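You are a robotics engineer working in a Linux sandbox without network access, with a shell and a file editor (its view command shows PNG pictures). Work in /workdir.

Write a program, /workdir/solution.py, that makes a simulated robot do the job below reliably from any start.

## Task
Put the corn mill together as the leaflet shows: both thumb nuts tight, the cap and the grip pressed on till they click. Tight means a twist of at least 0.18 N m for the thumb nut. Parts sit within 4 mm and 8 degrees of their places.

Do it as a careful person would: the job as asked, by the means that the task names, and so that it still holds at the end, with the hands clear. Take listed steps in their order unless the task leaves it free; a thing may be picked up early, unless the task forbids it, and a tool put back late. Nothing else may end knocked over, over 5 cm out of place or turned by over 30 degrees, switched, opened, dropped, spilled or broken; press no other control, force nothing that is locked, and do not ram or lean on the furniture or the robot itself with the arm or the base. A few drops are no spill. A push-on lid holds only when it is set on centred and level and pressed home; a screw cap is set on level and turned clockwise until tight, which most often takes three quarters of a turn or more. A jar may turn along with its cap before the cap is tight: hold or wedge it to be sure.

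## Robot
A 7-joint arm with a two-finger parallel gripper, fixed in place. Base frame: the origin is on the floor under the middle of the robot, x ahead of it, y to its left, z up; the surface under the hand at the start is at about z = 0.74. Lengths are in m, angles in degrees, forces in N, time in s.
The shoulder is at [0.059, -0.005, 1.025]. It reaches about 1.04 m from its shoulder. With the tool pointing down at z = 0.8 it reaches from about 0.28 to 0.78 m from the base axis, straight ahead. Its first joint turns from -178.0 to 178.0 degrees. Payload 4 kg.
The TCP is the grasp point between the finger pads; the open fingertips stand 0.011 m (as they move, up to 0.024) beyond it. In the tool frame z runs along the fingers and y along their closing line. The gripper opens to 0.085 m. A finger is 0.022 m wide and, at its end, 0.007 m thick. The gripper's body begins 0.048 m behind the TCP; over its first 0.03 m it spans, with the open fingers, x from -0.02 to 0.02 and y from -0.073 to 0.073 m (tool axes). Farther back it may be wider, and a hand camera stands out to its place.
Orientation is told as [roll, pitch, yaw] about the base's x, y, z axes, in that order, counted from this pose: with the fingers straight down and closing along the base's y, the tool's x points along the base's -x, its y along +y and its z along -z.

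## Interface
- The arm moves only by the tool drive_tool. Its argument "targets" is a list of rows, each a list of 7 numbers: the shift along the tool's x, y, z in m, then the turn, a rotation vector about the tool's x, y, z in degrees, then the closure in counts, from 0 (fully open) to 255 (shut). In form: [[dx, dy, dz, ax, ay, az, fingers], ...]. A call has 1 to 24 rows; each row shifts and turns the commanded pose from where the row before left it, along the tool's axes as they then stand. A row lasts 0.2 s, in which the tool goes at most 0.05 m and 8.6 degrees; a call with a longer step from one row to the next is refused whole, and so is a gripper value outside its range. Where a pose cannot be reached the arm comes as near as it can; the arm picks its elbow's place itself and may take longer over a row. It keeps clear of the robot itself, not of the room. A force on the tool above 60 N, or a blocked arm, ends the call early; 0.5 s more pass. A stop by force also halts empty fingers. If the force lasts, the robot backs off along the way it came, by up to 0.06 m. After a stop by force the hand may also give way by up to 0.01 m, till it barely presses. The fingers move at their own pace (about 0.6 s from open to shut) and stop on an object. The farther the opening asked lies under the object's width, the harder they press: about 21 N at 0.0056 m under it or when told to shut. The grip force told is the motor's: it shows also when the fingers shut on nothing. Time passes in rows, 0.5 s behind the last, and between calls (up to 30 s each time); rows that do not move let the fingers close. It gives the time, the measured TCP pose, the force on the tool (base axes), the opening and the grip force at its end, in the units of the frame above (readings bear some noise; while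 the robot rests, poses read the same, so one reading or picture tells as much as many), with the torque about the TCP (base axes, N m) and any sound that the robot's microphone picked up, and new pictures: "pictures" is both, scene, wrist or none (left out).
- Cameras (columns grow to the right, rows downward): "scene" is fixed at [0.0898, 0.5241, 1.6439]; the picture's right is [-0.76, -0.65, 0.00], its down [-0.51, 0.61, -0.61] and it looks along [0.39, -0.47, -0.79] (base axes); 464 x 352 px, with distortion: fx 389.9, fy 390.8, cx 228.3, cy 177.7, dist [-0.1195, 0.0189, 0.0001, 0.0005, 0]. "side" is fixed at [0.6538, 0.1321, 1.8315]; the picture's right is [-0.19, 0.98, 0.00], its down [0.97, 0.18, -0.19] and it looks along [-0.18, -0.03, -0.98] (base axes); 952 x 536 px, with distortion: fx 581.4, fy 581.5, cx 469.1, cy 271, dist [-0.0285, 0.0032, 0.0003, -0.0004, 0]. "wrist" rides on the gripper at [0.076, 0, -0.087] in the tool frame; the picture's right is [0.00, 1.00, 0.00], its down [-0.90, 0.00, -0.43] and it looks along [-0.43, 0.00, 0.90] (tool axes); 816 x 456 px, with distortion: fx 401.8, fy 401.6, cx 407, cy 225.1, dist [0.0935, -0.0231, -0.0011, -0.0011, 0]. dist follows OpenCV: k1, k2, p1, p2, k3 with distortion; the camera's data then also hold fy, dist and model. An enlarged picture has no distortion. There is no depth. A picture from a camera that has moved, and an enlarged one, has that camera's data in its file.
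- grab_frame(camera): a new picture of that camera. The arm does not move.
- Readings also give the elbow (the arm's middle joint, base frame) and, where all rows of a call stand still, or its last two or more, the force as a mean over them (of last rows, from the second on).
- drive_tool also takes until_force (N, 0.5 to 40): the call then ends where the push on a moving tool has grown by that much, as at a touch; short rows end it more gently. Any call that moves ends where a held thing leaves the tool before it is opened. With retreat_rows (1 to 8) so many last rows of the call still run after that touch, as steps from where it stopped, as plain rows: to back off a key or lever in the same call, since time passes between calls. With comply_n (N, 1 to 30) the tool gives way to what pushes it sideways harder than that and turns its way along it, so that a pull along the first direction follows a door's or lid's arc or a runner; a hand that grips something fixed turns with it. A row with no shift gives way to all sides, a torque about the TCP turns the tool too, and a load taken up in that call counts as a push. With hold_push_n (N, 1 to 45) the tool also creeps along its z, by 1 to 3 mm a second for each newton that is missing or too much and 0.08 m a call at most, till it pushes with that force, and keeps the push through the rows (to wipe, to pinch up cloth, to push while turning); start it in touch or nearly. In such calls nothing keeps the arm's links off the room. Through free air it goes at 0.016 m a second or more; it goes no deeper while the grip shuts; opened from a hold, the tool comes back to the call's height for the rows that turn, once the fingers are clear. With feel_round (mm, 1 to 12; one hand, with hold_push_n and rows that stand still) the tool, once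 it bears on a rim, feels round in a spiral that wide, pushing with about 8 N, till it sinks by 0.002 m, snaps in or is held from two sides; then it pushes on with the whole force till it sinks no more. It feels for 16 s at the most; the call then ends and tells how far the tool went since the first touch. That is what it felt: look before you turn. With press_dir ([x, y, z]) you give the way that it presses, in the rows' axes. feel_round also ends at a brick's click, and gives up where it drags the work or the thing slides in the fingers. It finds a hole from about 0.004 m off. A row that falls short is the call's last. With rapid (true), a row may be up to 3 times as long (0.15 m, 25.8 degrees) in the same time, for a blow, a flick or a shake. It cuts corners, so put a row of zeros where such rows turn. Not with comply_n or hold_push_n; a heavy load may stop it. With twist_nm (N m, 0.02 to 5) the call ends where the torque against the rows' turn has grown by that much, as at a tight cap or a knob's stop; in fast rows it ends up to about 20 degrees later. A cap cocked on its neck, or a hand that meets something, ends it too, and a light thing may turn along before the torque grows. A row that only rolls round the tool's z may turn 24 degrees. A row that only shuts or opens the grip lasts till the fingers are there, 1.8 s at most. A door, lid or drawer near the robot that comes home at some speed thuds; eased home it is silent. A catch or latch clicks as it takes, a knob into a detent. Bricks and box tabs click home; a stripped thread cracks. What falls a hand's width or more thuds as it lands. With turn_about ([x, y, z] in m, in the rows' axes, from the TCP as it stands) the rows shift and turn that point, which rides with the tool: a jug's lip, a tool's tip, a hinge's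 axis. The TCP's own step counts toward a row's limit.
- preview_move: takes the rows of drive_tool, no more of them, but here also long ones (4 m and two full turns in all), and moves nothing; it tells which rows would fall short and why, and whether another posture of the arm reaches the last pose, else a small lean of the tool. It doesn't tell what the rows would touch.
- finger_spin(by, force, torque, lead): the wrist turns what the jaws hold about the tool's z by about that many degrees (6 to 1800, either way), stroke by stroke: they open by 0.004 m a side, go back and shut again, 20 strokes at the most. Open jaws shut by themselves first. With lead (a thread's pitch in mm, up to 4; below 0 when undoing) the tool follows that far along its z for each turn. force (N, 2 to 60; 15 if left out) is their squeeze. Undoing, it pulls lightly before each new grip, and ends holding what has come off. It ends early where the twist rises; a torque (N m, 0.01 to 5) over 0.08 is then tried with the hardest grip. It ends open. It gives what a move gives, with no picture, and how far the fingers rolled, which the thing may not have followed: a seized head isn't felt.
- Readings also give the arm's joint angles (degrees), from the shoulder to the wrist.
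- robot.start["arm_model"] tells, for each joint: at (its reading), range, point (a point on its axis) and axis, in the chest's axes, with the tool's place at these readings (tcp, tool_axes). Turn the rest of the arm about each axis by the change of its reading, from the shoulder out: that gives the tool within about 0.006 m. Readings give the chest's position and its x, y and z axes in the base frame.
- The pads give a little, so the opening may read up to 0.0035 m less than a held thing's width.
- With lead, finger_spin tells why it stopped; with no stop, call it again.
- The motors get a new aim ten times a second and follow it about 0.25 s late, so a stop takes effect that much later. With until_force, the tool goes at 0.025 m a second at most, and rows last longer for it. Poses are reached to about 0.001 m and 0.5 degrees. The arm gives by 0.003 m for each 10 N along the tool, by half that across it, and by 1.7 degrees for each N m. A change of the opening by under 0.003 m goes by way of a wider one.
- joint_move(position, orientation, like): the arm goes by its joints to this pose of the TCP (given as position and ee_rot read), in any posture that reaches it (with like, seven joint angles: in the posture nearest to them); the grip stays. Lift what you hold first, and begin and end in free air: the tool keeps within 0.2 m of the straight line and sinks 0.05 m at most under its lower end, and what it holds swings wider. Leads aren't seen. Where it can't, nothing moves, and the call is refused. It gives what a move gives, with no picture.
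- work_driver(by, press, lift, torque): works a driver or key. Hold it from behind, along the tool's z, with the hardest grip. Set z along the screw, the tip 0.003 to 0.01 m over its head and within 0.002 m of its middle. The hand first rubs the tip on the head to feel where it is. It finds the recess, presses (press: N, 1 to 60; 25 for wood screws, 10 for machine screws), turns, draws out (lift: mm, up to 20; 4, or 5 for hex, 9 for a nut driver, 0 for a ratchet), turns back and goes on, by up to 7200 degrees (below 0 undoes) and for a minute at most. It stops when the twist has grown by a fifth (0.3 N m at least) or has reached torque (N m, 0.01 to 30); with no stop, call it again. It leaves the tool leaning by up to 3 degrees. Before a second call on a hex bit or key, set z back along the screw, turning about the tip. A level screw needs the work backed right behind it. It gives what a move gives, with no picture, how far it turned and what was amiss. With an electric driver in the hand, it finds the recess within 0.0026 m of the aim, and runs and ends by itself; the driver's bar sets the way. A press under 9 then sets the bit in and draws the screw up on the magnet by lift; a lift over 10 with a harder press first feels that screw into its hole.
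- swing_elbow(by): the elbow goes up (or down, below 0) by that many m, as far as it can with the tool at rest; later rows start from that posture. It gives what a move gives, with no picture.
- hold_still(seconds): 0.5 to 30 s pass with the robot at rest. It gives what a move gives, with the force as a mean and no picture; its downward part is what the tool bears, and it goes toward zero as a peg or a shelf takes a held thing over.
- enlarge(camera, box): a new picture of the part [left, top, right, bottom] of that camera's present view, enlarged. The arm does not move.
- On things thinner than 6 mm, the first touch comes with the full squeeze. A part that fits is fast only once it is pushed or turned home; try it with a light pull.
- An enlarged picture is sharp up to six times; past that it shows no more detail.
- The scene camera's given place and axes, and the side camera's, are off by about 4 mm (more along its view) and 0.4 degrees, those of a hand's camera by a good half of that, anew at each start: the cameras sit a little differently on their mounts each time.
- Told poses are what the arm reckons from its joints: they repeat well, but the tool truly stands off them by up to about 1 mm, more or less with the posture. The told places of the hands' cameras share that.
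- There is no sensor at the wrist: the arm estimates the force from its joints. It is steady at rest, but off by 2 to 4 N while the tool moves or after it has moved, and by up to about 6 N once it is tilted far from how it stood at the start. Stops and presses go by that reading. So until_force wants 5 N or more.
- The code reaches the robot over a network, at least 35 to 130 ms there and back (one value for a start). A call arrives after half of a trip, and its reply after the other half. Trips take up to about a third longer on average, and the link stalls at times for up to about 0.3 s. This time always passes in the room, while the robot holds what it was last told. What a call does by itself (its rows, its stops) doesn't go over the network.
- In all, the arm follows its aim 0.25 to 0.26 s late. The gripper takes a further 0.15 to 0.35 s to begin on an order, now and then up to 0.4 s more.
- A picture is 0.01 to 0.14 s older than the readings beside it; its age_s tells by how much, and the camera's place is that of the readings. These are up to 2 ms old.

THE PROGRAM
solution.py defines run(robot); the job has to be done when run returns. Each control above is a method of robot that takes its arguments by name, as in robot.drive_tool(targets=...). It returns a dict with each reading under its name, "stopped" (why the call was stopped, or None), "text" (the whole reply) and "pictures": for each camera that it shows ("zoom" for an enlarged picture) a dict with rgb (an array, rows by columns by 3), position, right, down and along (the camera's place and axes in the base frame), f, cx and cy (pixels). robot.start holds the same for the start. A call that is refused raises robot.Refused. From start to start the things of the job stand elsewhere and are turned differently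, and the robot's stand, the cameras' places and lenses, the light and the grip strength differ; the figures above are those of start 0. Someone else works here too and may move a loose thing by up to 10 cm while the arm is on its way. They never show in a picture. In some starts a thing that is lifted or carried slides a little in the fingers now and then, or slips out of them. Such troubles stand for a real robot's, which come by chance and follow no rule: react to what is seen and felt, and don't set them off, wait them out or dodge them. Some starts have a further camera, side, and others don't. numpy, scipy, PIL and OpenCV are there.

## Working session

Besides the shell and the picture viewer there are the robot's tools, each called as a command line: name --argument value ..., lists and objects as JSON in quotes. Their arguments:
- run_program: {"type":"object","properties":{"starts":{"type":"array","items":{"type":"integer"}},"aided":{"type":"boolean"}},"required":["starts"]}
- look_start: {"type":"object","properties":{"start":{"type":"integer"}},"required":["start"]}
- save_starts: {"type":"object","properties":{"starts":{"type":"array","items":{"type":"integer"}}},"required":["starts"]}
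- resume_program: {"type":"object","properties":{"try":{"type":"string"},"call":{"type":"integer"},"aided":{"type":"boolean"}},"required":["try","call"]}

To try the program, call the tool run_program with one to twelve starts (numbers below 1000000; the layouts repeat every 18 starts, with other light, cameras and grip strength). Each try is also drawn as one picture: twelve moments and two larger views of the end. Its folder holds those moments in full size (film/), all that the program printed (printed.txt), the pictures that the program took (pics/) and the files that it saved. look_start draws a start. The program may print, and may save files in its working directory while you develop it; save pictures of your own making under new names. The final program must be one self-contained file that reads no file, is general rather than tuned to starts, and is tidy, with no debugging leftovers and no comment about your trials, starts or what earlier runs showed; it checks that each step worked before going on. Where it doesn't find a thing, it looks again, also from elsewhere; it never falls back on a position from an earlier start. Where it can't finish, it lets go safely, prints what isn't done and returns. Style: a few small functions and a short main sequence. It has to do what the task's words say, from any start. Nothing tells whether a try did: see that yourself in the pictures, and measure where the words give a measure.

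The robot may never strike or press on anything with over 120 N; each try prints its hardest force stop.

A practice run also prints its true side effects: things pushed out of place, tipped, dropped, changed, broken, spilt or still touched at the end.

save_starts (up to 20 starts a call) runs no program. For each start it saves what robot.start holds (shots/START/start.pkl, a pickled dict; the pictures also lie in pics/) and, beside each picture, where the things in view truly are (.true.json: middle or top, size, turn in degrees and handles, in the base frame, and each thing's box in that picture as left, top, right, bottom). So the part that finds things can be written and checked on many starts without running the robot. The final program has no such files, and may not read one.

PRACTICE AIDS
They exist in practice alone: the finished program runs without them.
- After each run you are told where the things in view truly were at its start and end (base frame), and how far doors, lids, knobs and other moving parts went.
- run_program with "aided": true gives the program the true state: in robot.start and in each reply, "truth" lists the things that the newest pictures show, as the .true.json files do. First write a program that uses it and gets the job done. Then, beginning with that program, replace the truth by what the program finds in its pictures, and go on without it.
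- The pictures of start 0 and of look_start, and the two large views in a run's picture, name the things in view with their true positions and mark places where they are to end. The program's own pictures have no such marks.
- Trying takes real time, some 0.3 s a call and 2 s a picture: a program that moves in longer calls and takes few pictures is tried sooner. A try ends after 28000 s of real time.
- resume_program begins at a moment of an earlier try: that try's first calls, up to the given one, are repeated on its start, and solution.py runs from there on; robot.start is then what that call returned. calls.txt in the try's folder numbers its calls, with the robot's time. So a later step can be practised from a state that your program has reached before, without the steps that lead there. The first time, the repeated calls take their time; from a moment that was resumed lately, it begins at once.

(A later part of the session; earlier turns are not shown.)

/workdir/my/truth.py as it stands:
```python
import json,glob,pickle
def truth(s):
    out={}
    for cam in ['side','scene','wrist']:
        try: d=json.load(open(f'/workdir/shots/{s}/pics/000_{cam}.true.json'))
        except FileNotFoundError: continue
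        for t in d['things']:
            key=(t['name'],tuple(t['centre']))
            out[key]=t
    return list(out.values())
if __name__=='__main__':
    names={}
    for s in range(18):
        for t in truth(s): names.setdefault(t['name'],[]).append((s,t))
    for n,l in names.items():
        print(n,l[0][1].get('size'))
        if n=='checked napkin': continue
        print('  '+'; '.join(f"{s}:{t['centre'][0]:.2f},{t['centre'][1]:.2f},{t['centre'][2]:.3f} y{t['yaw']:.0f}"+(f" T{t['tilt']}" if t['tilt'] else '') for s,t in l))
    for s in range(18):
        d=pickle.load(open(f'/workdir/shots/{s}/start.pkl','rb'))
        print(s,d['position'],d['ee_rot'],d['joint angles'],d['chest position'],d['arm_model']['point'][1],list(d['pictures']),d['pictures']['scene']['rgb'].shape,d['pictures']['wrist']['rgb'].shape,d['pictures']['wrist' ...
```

```bash
cd /workdir && python3 my/truth.py | head -40; cat runs/007_start12/printed.txt | head -120; ls runs/007_start12 runs/007_start12/pics
```

```text
mill body [0.17, 0.15, 0.171]
  0:0.64,0.11,0.825 y-87; 1:0.66,0.14,0.825 y-32; 2:0.67,0.01,0.825 y81; 3:0.55,-0.43,0.825 y-133; 4:0.66,0.06,0.825 y-80; 5:0.68,0.09,0.825 y-95; 6:0.64,0.06,0.825 y17; 7:0.66,-0.19,0.825 y-91; 8:0.42,-0.37,0.825 y-120; 9:0.61,-0.02,0.825 y-90; 10:0.44,-0.08,0.825 y173; 11:0.61,0.02,0.825 y-88; 12:0.55,0.10,0.825 y-145; 13:0.65,0.11,0.825 y100; 14:0.69,0.02,0.825 y-88; 15:0.58,-0.43,0.825 y-113; 16:0.62,-0.03,0.825 y-92; 17:0.65,0.07,0.825 y-87
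meal drawer [0.056, 0.122, 0.04]
  0:0.47,0.18,0.760 y64; 1:0.68,0.33,0.772 y-122; 2:0.58,0.38,0.772 y24; 3:0.65,-0.33,0.772 y43; 4:0.74,0.35,0.768 y-91 T7; 5:0.68,0.31,0.772 y-141; 6:0.64,0.24,0.772 y-87; 7:0.46,-0.04,0.769 y83 T8; 8:0.67,-0.34,0.772 y146; 9:0.69,0.22,0.772 y-138; 10:0.71,0.03,0.768 y25 T9; 11:0.60,0.26,0.772 y-76; 12:0.44,0.38,0.760 y-171; 13:0.61,0.28,0.772 y-93; 14:0.74,0.24,0.772 y128; 15:0.65,-0.09,0.772 y-141; 16:0.43,0.19,0.760 y-3; 17:0.62,0.27,0.772 y166
burr ring [0.056, 0.056, 0.026]
  0:0.44,0.31,0.753 y-177; 1:0.50,0.43,0.765 y61; 2:0.45,0.07,0.753 y-70; 3:0.60,-0.19,0.765 y-93; 4:0.54,0.46,0.765 y-48; 5:0.47,0.09,0.753 y-135; 6:0.55,0.35,0.765 y-81; 7:0.55,0.12,0.765 y166; 8:0.53,-0.55,0.753 y-137; 9:0.45,0.07,0.753 y104; 10:0.45,0.15,0.753 y-94; 11:0.56,0.38,0.765 y-138; 12:0.72,0.14,0.753 y-67; 13:0.41,0.23,0.753 y-143; 14:0.48,0.24,0.753 y-48; 15:0.57,-0.14,0.760 y-1 T16; 16:0.51,0.26,0.765 y100; 17:0.44,0.37,0.753 y-178
burr spindle [0.035, 0.035, 0.126]
  0:0.57,0.47,0.815 y133; 1:0.58,0.47,0.815 y-176; 2:0.68,0.23,0.815 y116; 3:0.71,-0.15,0.815 y-14; 4:0.73,0.42,0.803 y-17; 5:0.51,0.42,0.815 y89; 6:0.46,0.20,0.803 y61; 7:0.48,-0.14,0.803 y140; 8:0.57,-0.09,0.750 y-93 T97; 9:0.41,0.15,0.750 y-73 T97; 10:0.53,0.23,0.815 y-54; 11:0.47,0.10,0.803 y180; 12:0.55,0.47,0.815 y-154; 13:0.47,0.37,0.815 y-171; 14:0.55,0.14,0.803 y170; 15:0.43,-0.30,0.803 y43; 16:0.60,0.38,0.815 y137; 17:0.54,0.46,0.815 y-48
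copper hopper [0.102, 0.102, 0.052]
  0:0.62,0.33,0.778 y-174; 1:0.74,0.50,0.778 y67; 2:0.71,0.43,0.774 y50 T16; 3:0.80,-0.25,0.778 y111; 4:0.44,0.24,0.774 y160 T17; 5:0.44,0.34,0.772 y168 T12; 6:0.74,0.43,0.773 y-5 T14; 7:0.67,0.16,0.778 y-22; 8:0.72,-0.19,0.778 y67; 9:0.65,0.42,0.778 y122; 10:0.70,0.28,0.778 y20; 11:0.75,0.37,0.778 y-42; 12:0.65,0.35,0.778 y104; 13:0.64,0.49,0.776 y-143 T21; 14:0.77,0.41,0.772 y138 T12; 15:0.85,-0.17,0.778 y110; 16:0.64,0.30,0.778 y-171; 17:0.72,0.43,0.778 y20
bridge bar [0.164, 0.024, 0.01]
  0:0.70,-0.16,0.757 y-90; 1:0.52,-0.23,0.757 y7; 2:0.63,-0.14,0.754 y-170 T22; 3:0.22,-0.61,0.757 y52; 4:0.35,-0.11,0.745 y90; 5:0.79,-0.15,0.752 y-2 T5; 6:0.66,-0.29,0.757 y155; 7:0.42,-0.50,0.745 y120; 8:0.36,-0.77,0.756 y146 T8; 9:0.68,-0.24,0.757 y102; 10:0.62,-0.37,0.757 y54; 11:0.40,-0.21,0.745 y-153; 12:0.73,-0.09,0.757 y-94; 13:0.70,-0.16,0.757 y-90; 14:0.73,-0.20,0.757 y-137; 15:0.41,-0.74,0.754 y180 T8; 16:0.39,-0.21,0.745 y36; 17:0.68,-0.18,0.757 y-93
mill crank [0.119, 0.024, 0.03]
  0:0.59,-0.20,0.767 y149; 1:0.75,-0.20,0.766 y-34 T12; 2:0.49,-0.09,0.755 y-61; 3:0.46,-0.55,0.767 y145; 4:0.62,-0.15,0.767 y-77; 5:0.65,-0.14,0.767 y-75; 6:0.47,-0.29,0.762 y-64 T12; 7:0.47,-0.28,0.761 y116 T11; 8:0.38,-0.60,0.767 y-114; 9:0.60,-0.20,0.767 y-113; 10:0.61,-0.07,0.755 y-82; 11:0.44,-0.01,0.755 y67; 12:0.64,-0.21,0.767 y-77; 13:0.45,0.06,0.755 y106; 14:0.54,-0.08,0.755 y13; 15:0.30,-0.50,0.767 y124; 16:0.74,-0.01,0.755 y83; 17:0.57,-0.17,0.767 y-160
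thumb nut [0.028, 0.028, 0.015]
  0:0.54,-0.03,0.750 y114 T32; 0:0.47,-0.20,0.747 y-70; 1:0.45,0.28,0.747 y104; 1:0.49,0.18,0.747 y19; 2:0.46,-0.23,0.747 y107; 2:0.52,-0.21,0.759 y-122; 3:0.45,-0.28,0.747 y60; 3:0.29,-0.69,0.759 y9; 4:0.49,0.00,0.747 y-113; 4:0.69,-0.23,0.759 y-27; 5:0.52,-0.33,0.747 y128; 5:0.52,-0.24,0.759 y168; 6:0.75,-0.09,0.752 y-93 T48; 6:0.47,-0.10,0.747 y-109; 7:0.54,-0.56,0.759 y117; 7:0.64,-0.35,0.759 y62; 8:0.45,-0.74,0.747 y-5; 8:0.27,-0.58,0.759 y-14; 9:0.47,-0.18,0.747 y50; 9:0.60,-0.37,0.759 y-9; 10:0.75,-0.38,0.750 y-23 T31; 10:0.75,-0.30,0.750 y-96 T31; 11:0.66,-0.32,0.759 y-86; 11:0.65,-0.14,0.759 y73; 12:0.46,-0.20,0.747 y119; 12:0.47,-0.05,0.747 y-121; 13:0.60,-0.03,0.750 y-124 T31; 13:0.44,-0.11,0.747 y117; 14:0.52,-0.00,0.747 y84; 14:0.62,-0.29,0.759 y39; 15:0.29,-0.41,0.747 y61; 15:0.37,-0.47,0.759 y77; 16:0.70,-0.28,0.759 y-51; 16:0.51,0.02,0.747 y65; 17:0.45,0.02,0.747 y59; 17:0.65,-0.05,0.759 y127
spindle cap [0.022, 0.022, 0.019]
  0:0.72,-0.05,0.761 y91; 1:0.76,-0.11,0.749 y115; 2:0.64,-0.33,0.761 y138; 3:0.27,-0.41,0.751 y-130 T88; 4:0.46,-0.07,0.749 y-78; 5:0.65,-0.25,0.761 y-3; 6:0.57,-0.21,0.761 y151; 7:0.52,-0.36,0.761 y-20; 8:0.49,-0.60,0.749 y79; 9:0.74,-0.11,0.749 y-67; 10:0.54,-0.47,0.761 y-111; 11:0.76,-0.08,0.749 y-165; 12:0.52,-0.33,0.749 y118; 13:0.76,-0.21,0.749 y172; 14:0.50,-0.19,0.749 y-4; 15:0.15,-0.54,0.751 y46 T86; 16:0.58,-0.36,0.761 y161; 17:0.56,-0.27,0.761 y-69
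crank grip [0.03, 0.03, 0.042]
  0:0.39,-0.12,0.754 y-72 T84; 1:0.49,0.01,0.773 y178; 2:0.65,-0.38,0.773 y-54; 3:0.37,-0.41,0.761 y-146; 4:0.53,-0.05,0.761 y75; 5:0.45,-0.06,0.761 y-177; 6:0.60,-0.15,0.773 y-135; 7:0.60,-0.52,0.773 y37; 8:0.20,-0.52,0.761 y161; 9:0.46,-0.28,0.761 y-52; 10:0.45,-0.44,0.754 y89 T83; 11:0.56,-0.12,0.773 y-25; 12:0.46,-0.10,0.761 y10; 13:0.64,-0.21,0.773 y-17; 14:0.70,-0.10,0.773 y80; 15:0.21,-0.51,0.761 y35; 16:0.76,-0.30,0.761 y-56; 17:0.50,0.09,0.761 y-149
crank board [0.25, 0.25, 0.012]
  0:0.61,-0.16,0.746 y-90; 5:0.61,-0.16,0.746 y-90; 6:0.61,-0.21,0.746 y-90; 7:0.63,-0.44,0.746 y-91; 8:0.32,-0.62,0.746 y-135; 9:0.61,-0.26,0.746 y-90; 16:0.62,-0.26,0.746 y-91; 17:0.61,-0.16,0.746 y-90
checked napkin None
hopper board [0.25, 0.25, 0.012]
  2:0.63,0.28,0.746 y-82; 3:0.69,-0.22,0.746 y-129; 4:0.58,0.33,0.746 y-91; 11:0.63,0.32,0.746 y-86; 12:0.61,0.38,0.746 y-91; 13:0.58,0.36,0.746 y-93
0 [0.4715, -0.2698, 1.0254] [0.0, 0.0, 0.0] [-15.0, 27.4, 30.0, 77.2, -13.6, 78.9, -135.2] [0.0001, -0.0001, 1.0249] [0.0586, -0.0052, 0.0] ['scene', 'wrist', 'side'] (352, 464, 3) (456, 816, 3) 401.8
1 [0.2348, 0.2942, 1.1222] [0.0, 0.0, 0.1] [57.9, 3.9, -1.2, 88.5, 0.1, 87.7, 120.9] [0.0, 0.0, 1.0248] [0.0646, -0.0029, 0.0] ['scene', 'wrist', 'side'] (352, 464, 3) (456, 816, 3) 401.8
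2 [0.4928, 0.1398, 1.0207] [0.0, 0.0, 0.0] [-13.7, 29.4, -50.8, 83.5, 23.0, 77.9, 141.8] [-0.0, -0.0002, 1.0248] [0.0587, -0.0052, 0.0] ['scene', 'wrist', 'side'] (352, 464, 3) (456, 816, 3) 401.8
3 [0.4589, -0.21, 1.072] [0.0, 0.0, 0.0] [0.2, 21.9, 42.6, 79.2, -14.7, 84.4, -138.3] [0.0, 0.0001, 1.0249] [0.06, -0.0054, 0.0] ['scene', 'wrist', 'side'] (352, 464, 3) (456, 816, 3) 401.8
4 [0.4749, 0.0808, 1.0602] [0.0, 0.0, 0.1] [-28.3, 26.4, -61.0, 83.8, 23.0, 83.3, 147.2] [0.0002, 0.0001, 1.025] [0.0574, -0.0047, 0.0] ['scene', 'wrist', 'side'] (352, 464, 3) (456, 816, 3) 401.8
5 [0.4724, 0.0358, 1.0444] [0.0, 0.0, 0.0] [-35.8, 25.8, -61.3, 87.8, 22.8, 80.0, 152.9] [-0.0001, -0.0001, 1.0248] [0.0568, -0.0044, 0.0] ['scene', 'wrist', 'side'] (352, 464, 3) (456, 816, 3) 401.8
6 [0.4506, -0.0909, 1.1169] [0.0, 0.0, 0.0] [0.9, 11.9, 18.4, 80.4, -3.7, 88.3, -162.7] [-0.0001, 0.0, 1.0246] [0.0601, -0.0054, 0.0] ['scene', 'wrist', 'side'] (352, 464, 3) (456, 816, 3) 401.8
7 [0.4747, -0.2643, 1.0215] [-0.1, 0.0, 0.0] [-12.8, 27.8, 32.5, 77.9, -14.8, 78.4, -134.8] [-0.0003, -0.0001, 1.0249] [0.0588, -0.0052, 0.0] ['scene', 'wrist', 'side'] (352, 464, 3) (456, 816, 3) 401.8
8 [0.0692, -0.4316, 1.0345] [0.0, 0.0, 0.0] [-88.1, 17.7, 1.1, 87.3, -0.3, 75.0, -90.7] [-0.0001, -0.0001, 1.0247] [0.0546, -0.0002, 0.0] ['scene', 'wrist', 'side'] (352, 464, 3) (456, 816, 3) 401.8
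9 [0.4116, -0.0888, 1.1044] [0.0, 0.0, 0.1] [32.3, 8.5, 55.4, 89.9, -7.0, 85.3, -156.6] [-0.0002, -0.0, 1.0249] [0.0629, -0.0045, 0.0] ['scene', 'wrist', 'side'] (352, 464, 3) (456, 816, 3) 401.8
10 [0.4417, -0.1269, 1.1212] [0.0, 0.0, 0.0] [7.4, 12.8, 34.3, 79.9, -7.2, 89.5, -153.7] [0.0002, -0.0, 1.0251] [0.0607, -0.0053, 0.0] ['scene', 'wrist', 'side'] (352, 464, 3) (456, 816, 3) 401.8
11 [0.4282, 0.167, 1.0793] [0.0, 0.0, 0.1] [0.8, 15.4, -31.2, 84.8, 8.0, 82.1, 147.8] [0.0001, 0.0001, 1.0247] [0.0601, -0.0054, 0.0] ['scene', 'wrist', 'side'] (352, 464, 3) (456, 816, 3) 401.8
12 [0.4571, 0.1609, 1.0829] [0.1, 0.0, 0.1] [-6.9, 20.9, -42.5, 79.6, 14.0, 84.8, 145.1] [-0.0002, 0.0, 1.0249] [0.0594, -0.0053, 0.0] ['scene', 'wrist', 'side'] (352, 464, 3) (456, 816, 3) 401.8
13 [0.457, 0.2938, 1.0673] [0.0, 0.0, 0.1] [31.0, 25.9, -8.9, 69.4, 3.9, 85.0, 140.6] [-0.0, 0.0, 1.0248] [0.0628, -0.0046, 0.0] ['scene', 'wrist', 'side'] (352, 464, 3) (456, 816, 3) 401.8
14 [0.4595, -0.0227, 1.1023] [0.0, -0.1, 0.0] [124.7, -42.3, 77.9, 84.2, 42.4, 102.4, 140.1] [-0.0001, 0.0001, 1.0248] [0.0644, 0.0031, 0.0] ['scene', 'wrist', 'side'] (352, 464, 3) (456, 816, 3) 401.8
/workdir/runs/007_start12 True
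[13.4] unwound [0.4998, 0.0001, 1.15] [0.2, 0.1, 100.2] F [-0.1, 1.8, -0.4] M [-0.31, -0.06, -0.02] w 0.0852 g 0.0 q3 2.0 
pads 0.7303691055776098 [-0.39045123  0.99281936  2.29969836]
mill [0.54813623 0.10323366 0.73960215] -144.54955316911497 0.7204331008093672 [-0.59204624  1.17362693  2.25902964] [ 0.18091275  0.15767449 -0.01669355]
drawer seen [-0.13778796  0.154561   -0.25371046] 0.644031758839515 lean 0
[32.6] at [0.4395, 0.4133, 0.7769] [0.2, -0.2, 99.2] F [-0.7, 0.6, -0.2] M [-0.12, -0.07, 0.21] w 0.0701 g 0.0 q3 71.8 
[34.5] shut [0.4393, 0.4134, 0.7772] [0.2, -0.1, 99.2] F [-0.9, 0.0, -0.3] M [-0.09, -0.1, 0.26] w 0.0559 g 39.6 q3 71.8 
[35.7] lift [0.4391, 0.4137, 0.7985] [0.2, -0.2, 99.3] F [0.2, 0.4, -1.0] M [-0.11, 0.04, 0.12] w 0.0559 g 39.4 q3 72.6 
[38.9] hover [0.4558, 0.2336, 0.7931] [0.3, -0.4, 125.3] F [0.2, 1.3, -0.5] M [-0.15, 0.07, 0.22] w 0.0559 g 39.6 q3 68.6 
  in hand [-0.07 -0.08  0.96] [-0.   0.1  0.6] 0.59
  mill now [0. 0. 0.] yaw -0.0 tilt 0.0 0.0
[42.5] before [0.4576, 0.2292, 0.7916] [0.3, -0.3, 125.8] F [0.6, 1.2, 0.2] M [-0.35, 0.13, 0.14] w 0.0559 g 40.1 q3 68.3 
[46.1] in [0.493, 0.1809, 0.7916] [0.3, -0.3, 125.8] F [0.1, 1.7, 0.4] M [-0.34, 0.23, 0.07] w 0.0559 g 40.0 q3 67.7 
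[ -0.19 -65.92  13.65] yaw -0.2 tilt 0.1
[47.3] open [0.493, 0.181, 0.7916] [0.3, -0.3, 125.8] F [0.2, 1.9, 0.8] M [-0.28, 0.21, 0.01] w 0.0612 g 0.0 q3 67.7 
  after [ -0.99 -66.27  13.34] yaw 0.0 tilt 1.5 0.73
   truth [('mill body', [0.548, 0.101, 0.825], -145.0, 0), ('meal drawer', [0.51, 0.157, 0.774], -145.0, 0)]
[53.8] pushstart [0.464, 0.2226, 0.7858] [-0.1, 0.1, -54.6] F [0.4, 1.3, 1.6] M [-0.41, 0.04, 0.04] w 0.0 g 32.0 q3 -53.7 
[58.4] pushed [0.4929, 0.1821, 0.7862] [0.0, 0.1, -54.6] F [0.9, 2.9, 0.8] M [-0.43, 0.24, 0.07] w 0.0 g 30.1 q3 -53.7 {'stopped in row 19': "the force on the tool changed by as much as was asked; the commanded pose now lies on the row's line, as far along as the tool got"}
[ -0.75 -96.41  46.33] yaw -90.1 tilt 179.9
   truth [('mill body', [0.548, 0.101, 0.825], -145.0, 0), ('meal drawer', [0.534, 0.122, 0.774], -145.0, 0)]
ring seen [ 0.31657681  1.65337271 -0.27159535] 0.7940182259768124 lean 0
[74.2] at [0.7209, 0.1463, 0.7729] [0.0, 0.0, -172.1] F [0.5, 1.8, 0.2] M [-0.42, 0.09, 0.24] w 0.0703 g 0.1 q3 -30.0 
[76.0] shut [0.7209, 0.1461, 0.7725] [0.0, 0.0, -172.1] F [0.3, 1.9, 0.0] M [-0.42, 0.06, 0.17] w 0.054 g 40.0 q3 -30.0 
[77.2] lift [0.7215, 0.1468, 0.7924] [0.0, 0.0, -172.1] F [1.1, 1.2, -3.5] M [-0.07, -0.06, 0.19] w 0.054 g 39.9 q3 -30.1 
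[81.0] hover [0.548, 0.1028, 0.874] [-0.2, 0.2, -144.9] F [1.0, 0.8, -1.7] M [-0.11, 0.04, 0.13] w 0.054 g 38.8 q3 -39.7 
  in hand [-0.85  0.03 -0.77] [ 0.1 -0.5  0.3] 0.84
  mill now [0.39 0.1  0.2 ] yaw -0.0 tilt 0.0 0.83
[86.2] over [0.5479, 0.1027, 0.8664] [-0.2, 0.6, -144.4] F [0.3, 0.2, -1.9] M [-0.33, -0.02, 0.15] w 0.054 g 40.0 q3 -39.4 
   off [-0.22331744  0.70986757 12.81365161]
[88.6] down [0.5476, 0.1025, 0.8546] [-0.2, 0.6, -144.4] F [0.8, 1.3, -1.1] M [-0.15, -0.05, -0.01] w 0.054 g 39.4 q3 -38.7 {'stopped in row 9': "the force on the tool changed by as much as was asked; the commanded pose now lies on the row's line, as far along as the tool got"}
   off [-0.52331744  0.50986757  1.01365161]
[89.8] open [0.5476, 0.1025, 0.8547] [-0.2, 0.6, -144.4] F [0.8, 1.2, 1.1] M [-0.11, -0.09, 0.05] w 0.0616 g 0.1 q3 -38.7 
  after [-0.18 -0.4  82.82] yaw -0.2 tilt 0.4 0.88
   truth [('mill body', [0.548, 0.101, 0.825], -145.0, 0), ('burr ring', [0.548, 0.102, 0.835], -40.0, 0)]
real 76.22003769874573
spindle seen [0.21733005 0.08271806 0.05325003] 0.38904492466881063 lean 0
[98.1] at [0.5506, 0.4712, 0.8501] [0.2, 0.2, 102.0] F [0.6, 1.2, 0.6] M [-0.45, 0.13, 0.11] w 0.0248 g 0.1 q3 31.1 
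[99.3] shut [0.5506, 0.4711, 0.85] [0.2, 0.2, 101.9] F [0.5, 1.4, 0.7] M [-0.28, 0.12, 0.18] w 0.012 g 39.7 q3 31.1 
[100.5] lift [0.5503, 0.4713, 0.8698] [0.2, 0.2, 101.9] F [0.6, 0.8, -2.1] M [-0.02, 0.17, 0.05] w 0.012 g 39.5 q3 31.2 
[104.9] hover [0.549, 0.1024, 0.9548] [0.2, -0.2, 110.5] F [0.3, 0.4, -2.0] M [0.0, 0.07, -0.01] w 0.012 g 39.6 q3 34.4 
  in hand [ 1.18 -0.04 -1.72] [-0.4 -0.8 -0.6] 0.6
  mill now [0.46 0.66 0.12] yaw 0.0 tilt 0.0 0.65
[109.2] over [0.5475, 0.103, 0.9465] [-0.3, 0.8, 110.0] F [0.3, 0.8, -1.4] M [-0.23, 0.07, 0.08] w 0.012 g 39.5 q3 34.7 
   off [2.08415656e-02 7.69399326e-02 2.90308238e+01]
[113.4] down [0.5482, 0.1025, 0.9202] [-0.3, 0.8, 110.0] F [0.2, 0.4, -0.3] M [-0.11, 0.15, 0.15] w 0.012 g 40.4 q3 33.8 {'stopped in row 17': "the force on the tool changed by as much as was asked; the commanded pose now lies on the row's line, as far along as the tool got"}
   off [ 0.72084157 -0.42306007  2.73082384]
[114.8] open [0.5482, 0.1025, 0.9202] [-0.3, 0.8, 110.0] F [0.3, 0.5, 0.0] M [-0.07, 0.14, 0.05] w 0.0161 g 0.1 q3 33.8 
  after [ 0.73  0.89 84.19] yaw -104.8 tilt 0.4 0.45
   truth [('mill body', [0.548, 0.101, 0.825], -145.0, 0), ('burr spindle', [0.549, 0.102, 0.885], -146.0, 0), ('spindle cap', [0.522, -0.325, 0.749], 118.0, 0)]
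real 102.83111691474915
hopper seen [ 0.06215744  1.1224125  -0.47725791] 0.8965198642229043 lean 24
[130.1] at [0.6068, 0.3313, 0.8147] [-0.1, -24.1, -59.6] F [0.9, 1.2, 1.8] M [0.1, 0.11, 0.1] w 0.0173 g 0.1 q3 -7.2 
[131.4] shut [0.6066, 0.3312, 0.8142] [-0.2, -24.0, -59.0] F [0.9, 1.0, 1.4] M [0.05, 0.39, 0.14] w 0.0032 g 35.1 q3 -7.4 
[132.6] lift [0.6071, 0.3313, 0.8343] [-0.2, -24.0, -59.1] F [0.6, 0.0, -2.1] M [-0.13, 0.32, 0.0] w 0.0032 g 35.9 q3 -7.6 
[136.6] hover [0.4998, 0.107, 1.0217] [-0.4, -24.0, -84.6] F [0.1, 0.8, -1.3] M [-0.03, 0.06, 0.19] w 0.0032 g 35.0 q3 -5.0 
  in hand [ 0.4   0.19 -2.1 ] [-1.2 -0.6  0.4] 0.81
  mill now [-0.18 -1.03 -0.14] yaw -0.1 tilt 0.0 0.61
[143.7] over [0.4991, 0.1054, 0.9139] [-1.5, -23.1, -84.3] F [0.7, 1.3, -1.5] M [-0.31, 0.14, 0.2] w 0.0032 g 35.4 q3 -4.9 
   off [-0.39123705 -0.29505988 20.16802748]
[147.1] down [0.4998, 0.1052, 0.8944] [-1.4, -23.1, -84.3] F [0.2, 1.6, 1.4] M [-0.41, 0.2, 0.0] w 0.0032 g 35.0 q3 -4.7 {'stopped in row 13': "the force on the tool changed by as much as was asked; the commanded pose now lies on the row's line, as far along as the tool got"}
   off [ 0.41050575 -0.45184709  0.74514652]
[148.4] open [0.4998, 0.1052, 0.8944] [-1.4, -23.1, -84.3] F [-0.1, 1.7, 1.0] M [-0.36, 0.06, 0.13] w 0.01 g 0.0 q3 -4.7 
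  after [-0.13  0.21 91.8 ] yaw -120.3 tilt 0.1 0.88
   truth [('mill body', [0.548, 0.101, 0.825], -145.0, 0), ('copper hopper', [0.548, 0.102, 0.858], 81.0, 0), ('hopper board', [0.615, 0.379, 0.746], -91.0, 0)]
real 140.64286541938782
bar seen [ 0.63870756  1.91311875 -0.03341533] 0.9216900965039232 lean 0
[156.1] at [0.7351, -0.0912, 0.7765] [-0.3, -0.1, -94.2] F [-0.3, 0.2, 0.0] M [-0.12, 0.09, 0.02] w 0.0379 g 0.1 q3 -8.5 
[157.3] shut [0.7354, -0.0913, 0.7777] [0.3, 0.1, -94.2] F [0.6, 0.3, -0.4] M [-0.09, -0.11, 0.03] w 0.024 g 40.0 q3 -8.6 
[158.5] lift [0.7346, -0.0911, 0.7975] [0.2, 0.2, -94.2] F [0.0, 0.7, -3.5] M [0.0, 0.02, 0.11] w 0.024 g 40.0 q3 -8.8 
[162.4] hover [0.5478, 0.1032, 0.9826] [-0.4, -0.3, -144.2] F [0.1, 0.6, -2.0] M [-0.13, 0.07, -0.2] w 0.024 g 39.5 q3 -2.6 
  in hand [-0.58  0.04  0.66] [ 0.3 -0.1  0. ] 0.88
  mill now [-0.47 -0.15 -0.04] yaw -0.1 tilt 0.0 0.7
[165.8] over [0.5486, 0.1031, 0.9396] [-0.4, -0.3, -144.2] F [-0.1, 0.0, -1.5] M [-0.14, -0.01, -0.02] w 0.024 g 40.2 q3 -2.6 
   off [-0.26165112  0.07727546 21.89300082]
[169.3] down [0.5488, 0.1029, 0.9182] [-0.4, -0.3, -144.2] F [0.0, 0.1, -1.7] M [-0.26, -0.09, 0.05] w 0.024 g 39.8 q3 -2.7 {'stopped in row 14': "the force on the tool changed by as much as was asked; the commanded pose now lies on the row's line, as far along as the tool got"}
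   off [-0.06165112 -0.12272454  0.49300082]
[170.5] open [0.5489, 0.103, 0.9183] [-0.4, -0.3, -144.2] F [0.2, 0.4, 0.7] M [-0.25, -0.03, -0.04] w 0.0295 g 0.0 q3 -2.7 
  after [ -1.34  -0.33 153.61] yaw 0.2 tilt 0.4 0.89
   truth [('mill body', [0.548, 0.101, 0.825], -145.0, 0), ('bridge bar', [0.548, 0.102, 0.897], -144.0, 0)]
real 186.25838828086853
mill [0.54834041 0.10378822 0.7395585 ] -144.4596069177009 0.8378098650345545 [-0.59204624  1.17362693  2.25902964] [ 0.18091275  0.15767449 -0.01669355]
nut seen [ 0.53463434  1.80514093 -0.10227177] 0.7052278201032861 lean 0
[184.6] at [0.4593, -0.2023, 0.7678] [-0.1, 0.2, 118.8] F [-2.0, 0.7, 4.9] M [0.06, -0.26, 0.1] w 0.0415 g 0.2 q3 17.9 
[186.3] shut [0.4603, -0.2027, 0.7677] [0.0, 0.2, 118.8] F [-1.9, 1.0, 5.1] M [-0.09, -0.06, 0.01] w 0.0281 g 39.6 q3 18.1 
[187.5] lift [0.4594, -0.2023, 0.7857] [0.1, 0.2, 118.9] F [-0.4, -0.1, -0.7] M [-0.09, -0.07, 0.07] w 0.0281 g 39.8 q3 19.2 
[192.7] hover [0.6041, 0.142, 0.9568] [-0.4, 0.2, -144.6] F [0.0, 1.3, -0.2] M [-0.28, 0.09, 0.12] w 0.0281 g 39.8 q3 -0.5 
  in hand [-1.14  0.03  0.91] [-0.4  0.6 -0. ] 0.69
  mill now [0.83 0.69 0.03] yaw -0.0 tilt 0.0 0.8
[198.0] over [0.603, 0.1412, 0.9414] [-0.5, -0.3, -144.5] F [0.5, 1.1, 0.2] M [-0.35, 0.05, 0.13] w 0.0281 g 39.4 q3 -0.5 
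   off [-0.42698437  0.01783638  9.88903839]
[199.6] down [0.6028, 0.1409, 0.9378] [-0.5, -0.3, -144.5] F [0.4, 0.3, 0.5] M [-0.14, 0.39, -0.03] w 0.0281 g 39.7 q3 -0.5 {'stopped in row 5': "the force on the tool changed by as much as was asked; the commanded pose now lies on the row's line, as far along as the tool got"}
   off [-0.62698437 -0.28216362  6.28903839]
   truth [('mill body', [0.548, 0.101, 0.825], -145.0, 0), ('thumb nut', [0.604, 0.141, 0.918], -144.0, 1), ('thumb nut', [0.475, -0.053, 0.747], -121.0, 0)]
t: 262.9
position: [0.6034, 0.141, 0.9369]
ee_rot: [0.7, 0.9, 5.0]
force: [0.8, 1.3, 0.4]
mean force: [0.92, 1.18, 0.19]
wrist_torque: [-0.28, 0.17, 0.26]
width: 0.0424
grip_force: 0.0
joint angles: [35.0, 43.9, 42.4, 70.6, -29.4, 77.0, -168.9]
elbow: [0.305, 0.1629, 1.3248]
chest position: [-0.0002, 0.0, 1.0249]
chest axes: [[1.0, 0.0, 0.0], [0.0, 1.0, 0.0], [0.0, 0.0, 1.0]]
fingers rolled: 930.0
strokes: 6
   truth [('mill body', [0.548, 0.101, 0.825], -145.0, 0), ('thumb nut', [0.603, 0.141, 0.913], 20.0, 0), ('thumb nut', [0.475, -0.053, 0.747], -121.0, 0)]
t: 335.2
position: [0.6038, 0.141, 0.9351]
ee_rot: [1.1, 0.8, 4.5]
force: [0.7, 1.0, -0.7]
mean force: [0.63, 1.02, -0.56]
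wrist_torque: [-0.38, 0.04, 0.03]
width: 0.0413
grip_force: 0.0
joint angles: [34.1, 43.4, 40.6, 70.9, -28.5, 76.2, -169.8]
elbow: [0.3059, 0.1578, 1.3271]
chest position: [-0.0002, 0.0, 1.0249]
runs/007_start12:
calls.txt
film
film.png
pics
printed.txt
solution.py

runs/007_start12/pics:
000_scene.json
000_scene.png
000_side.json
000_side.png
000_wrist.json
000_wrist.png
004_zoom.json
004_zoom.png
006_zoom.json
006_zoom.png
008_zoom.json
008_zoom.png
011_zoom.json
011_zoom.png
014_zoom.json
014_zoom.png
027_zoom.json
027_zoom.png
036_zoom.json
036_zoom.png
037_side.json
037_side.png
045_side.json
045_side.png
048_zoom.json
048_zoom.png
061_zoom.json
061_zoom.png
073_zoom.json
073_zoom.png
074_side.json
074_side.png
077_zoom.json
077_zoom.png
084_zoom.json
084_zoom.png
094_zoom.json
094_zoom.png
095_side.json
095_side.png
098_zoom.json
098_zoom.png
110_zoom.json
110_zoom.png
122_zoom.json
122_zoom.png
123_side.json
123_side.png
125_zoom.json
125_zoom.png
132_zoom.json
132_zoom.png
140_zoom.json
140_zoom.png
141_side.json
141_side.png
144_zoom.json
144_zoom.png
146_zoom.json
146_zoom.png
159_zoom.json
159_zoom.png
167_side.json
167_side.png
170_side.json
170_side.png
173_side.json
173_side.png
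176_side.json
176_side.png
178_zoom.json
178_zoom.png
```

View /workdir/runs/007_start12/film.png

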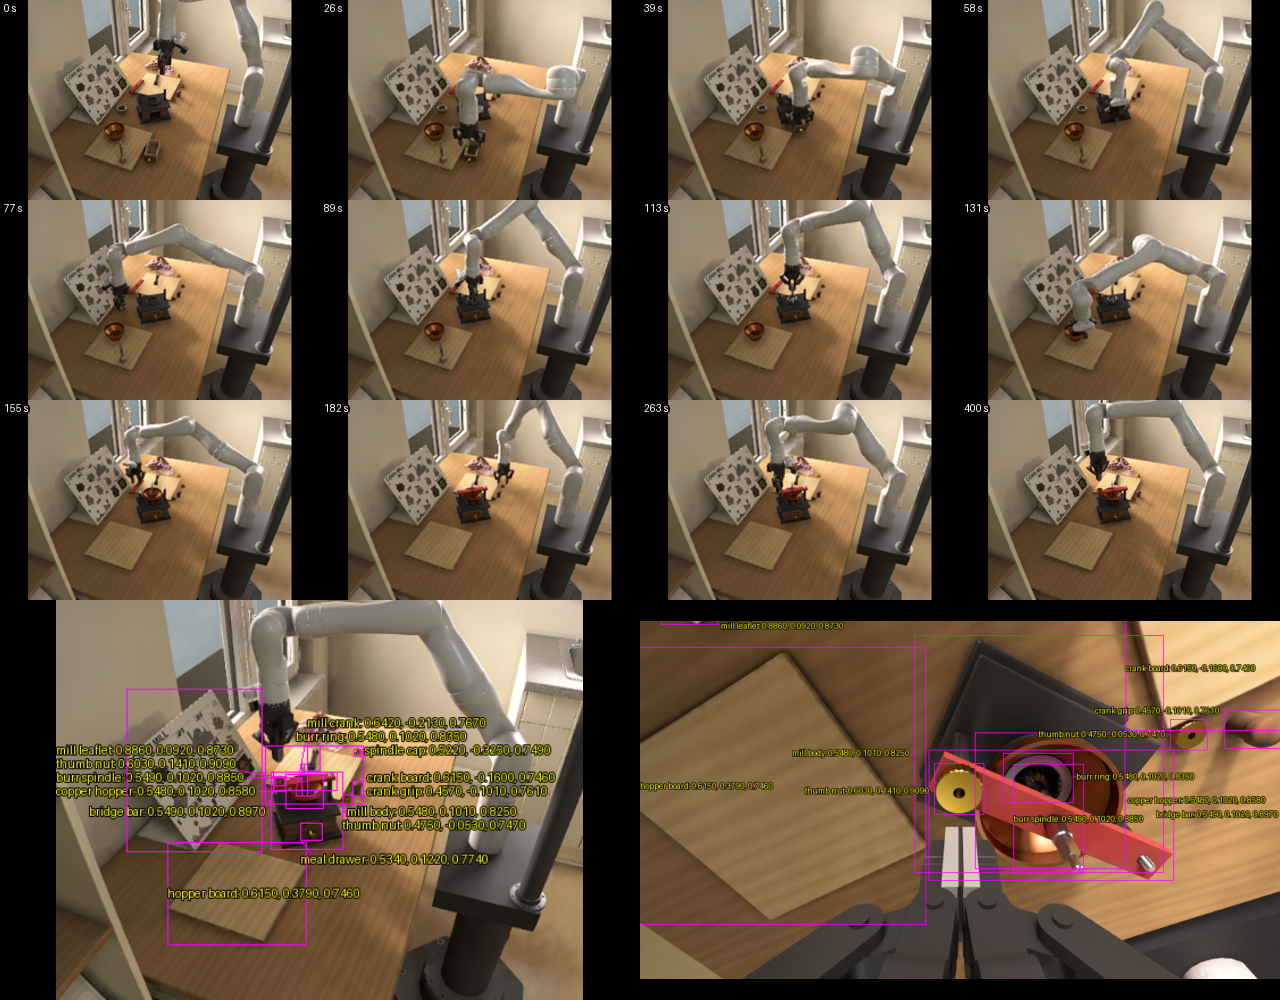

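```bash
cd /workdir && tail -15 runs/007_start12/calls.txt | cut -c1-200; tail -40 runs/007_start12/printed.txt; cat my/params.py
```

```text
136 194.8 s drive_tool
137 195.6 s drive_tool
138 196.4 s drive_tool
139 197.2 s drive_tool
140 198.0 s drive_tool
141 199.6 s drive_tool
142 199.7 s grab_frame
143 262.9 s finger_spin
144 263.0 s grab_frame
145 335.2 s finger_spin
146 335.3 s grab_frame
147 397.9 s finger_spin
148 397.9 s grab_frame
149 399.4 s drive_tool
150 399.5 s enlarge
width: 0.0424
grip_force: 0.0
joint angles: [35.0, 43.9, 42.4, 70.6, -29.4, 77.0, -168.9]
elbow: [0.305, 0.1629, 1.3248]
chest position: [-0.0002, 0.0, 1.0249]
chest axes: [[1.0, 0.0, 0.0], [0.0, 1.0, 0.0], [0.0, 0.0, 1.0]]
fingers rolled: 930.0
strokes: 6
   truth [('mill body', [0.548, 0.101, 0.825], -145.0, 0), ('thumb nut', [0.603, 0.141, 0.913], 20.0, 0), ('thumb nut', [0.475, -0.053, 0.747], -121.0, 0)]
t: 335.2
position: [0.6038, 0.141, 0.9351]
ee_rot: [1.1, 0.8, 4.5]
force: [0.7, 1.0, -0.7]
mean force: [0.63, 1.02, -0.56]
wrist_torque: [-0.38, 0.04, 0.03]
width: 0.0413
grip_force: 0.0
joint angles: [34.1, 43.4, 40.6, 70.9, -28.5, 76.2, -169.8]
elbow: [0.3059, 0.1578, 1.3271]
chest position: [-0.0002, 0.0, 1.0249]
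chest axes: [[1.0, 0.0, 0.0], [0.0, 1.0, 0.0], [0.0, 0.0, 1.0]]
fingers rolled: 900.0
strokes: 6
   truth [('mill body', [0.548, 0.101, 0.825], -145.0, 0), ('thumb nut', [0.603, 0.141, 0.911], -160.0, 0), ('thumb nut', [0.475, -0.053, 0.747], -121.0, 0)]
t: 397.9
position: [0.6031, 0.1413, 0.9332]
ee_rot: [-0.4, -1.6, 150.2]
force: [0.0, 2.3, -1.2]
mean force: [0.07, 2.19, -1.12]
wrist_torque: [-0.48, -0.17, 0.02]
width: 0.0413
grip_force: 0.0
joint angles: [16.6, 39.8, 5.5, 69.9, -5.2, 71.4, -40.4]
elbow: [0.3199, 0.0722, 1.3478]
chest position: [-0.0002, 0.0, 1.0249]
chest axes: [[1.0, 0.0, 0.0], [0.0, 1.0, 0.0], [0.0, 0.0, 1.0]]
fingers rolled: 553.0
strokes: 6
stopped: the twist at the wrist rose to the torque asked for
   truth [('mill body', [0.548, 0.101, 0.825], -145.0, 0), ('thumb nut', [0.603, 0.141, 0.909], -15.0, 0), ('thumb nut', [0.475, -0.053, 0.747], -121.0, 0)]
# parametric shapes for measuring
def body_s(p):
    s=[Box(-p['bx'],p['bx'],-p['by'],p['by'],0,p['bz']),Box(-p['px'],p['px'],-p['py'],p['py'],p['pz0'],p['pz1']),
       Box(-p['wx'],-p['ox'],-p['wy'],p['wy2'],p['bz'],p['pz0']),Box(p['ox'],p['wx'],-p['wy'],p['wy2'],p['bz'],p['pz0']),
       Box(-p['ox'],p['ox'],-p['wy'],p['wy2'],p['oz'],p['pz0']),Box(-p['ox'],p['ox'],p['wy2']-12,p['wy2'],p['bz'],p['oz']),
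       tube(p['si'],p['so'],p['pz1'],p['sz'])]
    for k in (-1,1):
        s+=[rod(p['pr'],p['pz1'],p['qz'],x=k*p['qx']),rod(p['tr'],p['qz'],p['tz'],x=k*p['qx'])]
    return Shape(s,gap=2.5)
body_p=dict(bx=85,by=75,bz=12,px=83,py=67,pz0=72,pz1=80,wx=72,wy=55,wy2=55,ox=29,oz=54,si=29,so=36,sz=90,pr=8,qz=151,qx=70,tr=3.5,tz=171)
def draw(view,shape,T,others=(),im=None,col=(0,255,0),up=1):
    im=cv2.resize(view.rgb[:,:,::-1],None,fx=up,fy=up,interpolation=cv2.INTER_CUBIC) if im is None else im
    m=Matches(view,shape,T,.5*MM,others)
    if len(m.rows):
        q=m.pull(T,.5*MM)[2]
        for p,g in zip((m.pixels+.5)*up-.5,q):
            cv2.circle(im,tuple((p*16).round().astype(int).tolist()),14,col if g>.3 else (255,0,255),-1,cv2.LINE_AA,4)
    return im
def measure(make,p,T,views,keys,loose,reaches=(3,2,1.5,1,1,.7,.5,.4,.4),pervw=0.3,others=(),ps=3,learn=False):
    p=dict(p); p0=dict(p); offs=[np.zeros(3) for v in views]; base=[v.told.copy() for v in views]
    mx=np.zeros(6); m0=views[0].mount.T.copy()
    for reach in reaches:
        sh=make(p); T,sc=fit(sh,T,views,loose,(reach,),others)
        def raw(p):
            s=make(p); return np.vstack([q.edges(s.gap) for q in s.solids]+s.marks)
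        r0=raw(p); D=[]
        for k in keys:
            for e in (1e-4,-1e-4):
                r1=raw({**p,k:p[k]+e})
                if r1.shape==r0.shape: D.append((r1[:,:3]-r0[:,:3])/e/MM); break
            else: D.append(r0[:,:3]*0)
        D=np.array(D); idx={r.tobytes():i for i,r in enumerate(r0)}
        n=len(keys); N=n+12+3*len(views); H=np.diag(np.r_[np.ones(n)/(ps*MM)**2,1/loose**2,np.ones(3*len(views))/(pervw*MM)**2,np.full(6,1e14)])
        if learn: H[-6:,-6:]=views[0].mount.stiff
        g=np.r_[[-(p[k]-p0[k])*MM/(ps*MM)**2 for k in keys],np.zeros(6),-np.concatenate(offs)/(pervw*MM)**2,-H[-6:,-6:]@mx]
        for vi,v in enumerate(views):
            m=Matches(v,sh,T,reach*MM,others)
            off,sure,_=m.pull(T,reach*MM*.8); pts,ac=m.directions(T)
            ii=[idx[r.tobytes()] for r in m.rows]
            J=np.zeros((len(ii),N)); J[:,:n]=np.einsum('kij,ij->ik',D[:,ii]@T[:3,:3].T,ac); J[:,n:n+3]=ac; J[:,n+3:n+6]=np.cross(pts-apply(T,sh.middle),ac); J[:,n+6+3*vi:n+9+3*vi]=-ac
            J[:,-6:]=np.c_[-ac@v.T[:3,:3],-np.cross(pts-v.T[:3,3],ac)@v.T[:3,:3]]
            w=m.weight*sure/(12*(reach*MM)**2); H+=J.T@(J*w[:,None]); g+=J.T@(w*off)
        x=np.linalg.solve(H,g)
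        for k,d in zip(keys,x): p[k]+=d/MM
        mx+=x[-6:]; views[0].mount.T=m0@nudge(mx)
        fr=pose(apply(T,sh.middle)); T=fr@nudge(x[n:n+6])@inverse(fr)@T
        for vi,v in enumerate(views):
            offs[vi]+=x[n+6+3*vi:n+9+3*vi]; v.told=shifted(base[vi],offs[vi])
    sd=np.sqrt(np.diag(np.linalg.inv(H)))/MM
    print('score %.2f'%sc,' '.join(f'{k}={p[k]:.1f}({s:.1f})' for k,s in zip(keys,sd)),'T',T[:3,3].round(4),round(heading(T[:3,0]),1),round(tilt_of(T),1))
    if learn: print('mount',pm(views[0].mount))
    return p,T,np.array(offs)/MM

def pm(m): return (m.T[:3,3]/MM).round(2),np.degrees(rotvec(m.T[:3,:3])).round(2)
def undist(d):
    if 'dist' not in d: return d
    K=np.array([[d['f'],0,d['cx']],[0,d['fy'],d['cy']],[0,0,1]]); K2=K.copy(); K2[1,1]=d['f']
    d=dict(d); d['rgb']=cv2.undistort(d['rgb'],K,np.array(d['dist']),None,K2); return d
def tipz(w): return 24.1-(57-np.sqrt(57**2-((w-11)/2)**2))
CAM=pose([.076,0,-.087],np.array([[0,1,0],[-.9027,0,-.4303],[-.4303,0,.9027]]).T)
def pads_s(p):
    w=p['w']; t=tipz(w); s=[];m=[]
    for k in (-1,1):
        y=sorted([k*(w/2+p['a']),k*(w/2+p['b'])])
        s.append(Box(-p['x2'],p['x'],*y,t-p['l'],t-p['t']))
        m.append(seam([p['x'],k*(w/2+p['c']),t-p['l']],[p['x'],k*(w/2+p['c']),t-p['t']],X))
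    return Shape(s,m,1.0)
pads_p=dict(w=85,a=0,b=7.5,c=1.5,x=11,x2=11,l=37.5,t=2)
def ring_s(p): return Shape([tube(p['ri'],p['ro'],0,p['h'])])
ring_p=dict(ri=19.5,ro=28,h=26)
def spin_s(p): return Shape([Lathe([(0,0),(p['r0'],0),(p['r0'],p['z0']),(p['r1'],p['z1']),(0,p['z1'])]),rod(p['rs'],p['z1'],p['z2']),Box(-p['q'],p['q'],-p['q'],p['q'],p['z2'],p['z3']),rod(p['rp'],p['z3'],p['h'])])
spin_p=dict(r0=17.5,z0=3,r1=9,z1=28,rs=5,z2=98,q=4,z3=115,rp=2.5,h=126)
def hop_s(p): return Shape([Lathe([(p['ni'],0),(p['no'],0),(p['no'],p['z1']),(p['ro'],p['z2']),(p['ro'],p['h']),(p['ri'],p['h']),(p['ri'],p['z3']),(p['ni'],p['z4'])])],gap=2)
hop_p=dict(ni=29,no=32,z1=16,ro=51,z2=40,h=52,ri=48,z3=41,z4=17)
def drawer_s(p):
    w,t,h=p['w'],p['t'],p['h']
    return Shape([Box(-w,-w+t,p['y0'],p['y1'],0,h),Box(w-t,w,p['y0'],p['y1'],0,h),Box(-w+t,w-t,p['y1']-t,p['y1'],0,h),Box(-w+t,w-t,p['y0'],p['y0']+t,0,h),Box(-w+t,w-t,p['y0']+t,p['y1']-t,0,t),
      Box(-p['fw'],p['fw'],p['yf'],p['y0'],0,p['fh']),Lathe([(0,0),(p['kn'],0),(p['kn'],p['k1']),(p['kr'],p['k2']),(p['kr'],p['k3']),(0,p['k3'])],y=p['yf'],z=p['kz'],R=turn(X,90))],gap=2)
drawer_p=dict(w=28,t=4,h=40,y0=-35,y1=61,yf=-43,fw=28,fh=40,kn=4,k1=5,kr=8,k2=8,k3=18,kz=20)
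def bar_s(p): return Shape([Box(-p['l'],p['l'],-p['w'],p['w'],0,p['h'])],[hole(r,x,z,s) for r,x in ((p['r0'],0),(p['r1'],p['x']),(p['r1'],-p['x'])) for z,s in ((p['h'],1),(0,-1))])
bar_p=dict(l=82,w=12,h=10,r0=6.2,r1=3.6,x=68)
def crank_s(p):
    a,q,h=p['a'],p['q'],p['h']
    return Shape([Box(-a,a,-a,-q,0,h),Box(-a,a,q,a,0,h),Box(-a,-q,-q,q,0,h),Box(q,a,-q,q,0,h),Box(a,p['x']-5,-p['w'],p['w'],p['z0'],p['z1']),rod(p['r'],p['d0'],p['d1'],x=p['x']),rod(p['rp'],p['d1'],p['top'],x=p['x'])])
crank_p=dict(a=12,q=4.5,h=14,x=96,w=7,z0=2,z1=10,r=11,d0=0,d1=11,rp=3.5,top=30)
def nut_s(p): return Shape([Lathe([(p['ri'],0),(p['r']-p['c'],0),(p['r'],p['c']),(p['r'],p['h']-p['c']),(p['r']-p['c'],p['h']),(p['ri'],p['h'])])],gap=1)
nut_p=dict(ri=3.2,r=14,c=1,h=15)
def cap_s(p): return Shape([Lathe([(3,0),(p['r'],0),(p['r'],p['z1']),(p['r2'],p['z2']),(p['r3'],p['h']),(0,p['h']),(0,10),(3,10)])],gap=1)
cap_p=dict(r=11,z1=14,r2=9.5,z2=17,r3=5,h=19)
def grip_s(p): return Shape([Lathe([(4,0),(p['r'],0),(p['r'],p['z1']),(p['R'],p['z2']),(p['R'],p['z3']),(p['r4'],p['z4']),(p['r5'],p['h']),(0,p['h']),(0,20),(4,20)])],gap=1)
grip_p=dict(r=11.5,z1=24,R=15,z2=28,z3=35,r4=12,z4=39.5,r5=6,h=42)
def crop(v,shape,T,im,up,size=(816,456)):
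    c=v.project(apply(T,shape.middle))[0]*up; r=shape.radius*v.f/v.project(apply(T,shape.middle))[1]*up*1.05
    k=max(2*r/size[1],.2); M=np.array([[1/k,0,size[0]/2-c[0]/k],[0,1/k,size[1]/2-c[1]/k]])
    return cv2.warpAffine(im,M,size,flags=cv2.INTER_AREA)
def show(v,shape,T,others=(),size=(500,456)):
    c=v.project(apply(T,shape.middle))[0]; r=shape.radius*v.f/v.project(apply(T,shape.middle))[1]*1.0
    k=2*r/size[1]; M=np.array([[1/k,0,size[0]/2-c[0]/k],[0,1/k,size[1]/2-c[1]/k]])
    im=cv2.warpAffine(v.rgb[:,:,::-1].copy(),M,size,flags=cv2.INTER_CUBIC)
    m=Matches(v,shape,T,.5*MM,others)
    if len(m.rows):
        for p,g in zip(m.pixels@M[:,:2].T+M[:,2],m.pull(T,.5*MM)[2]):
            cv2.circle(im,tuple((p*16).round().astype(int).tolist()),16,(0,255,0) if g>.3 else (255,0,255),-1,cv2.LINE_AA,4)
    return im
def grid(ims,cols,out='/workdir/my/m.png'):
    ims=list(ims)
    while len(ims)%cols: ims.append(ims[0]*0)
    cv2.imwrite(out,np.vstack([np.hstack(ims[i:i+cols]) for i in range(0,len(ims),cols)]))
```

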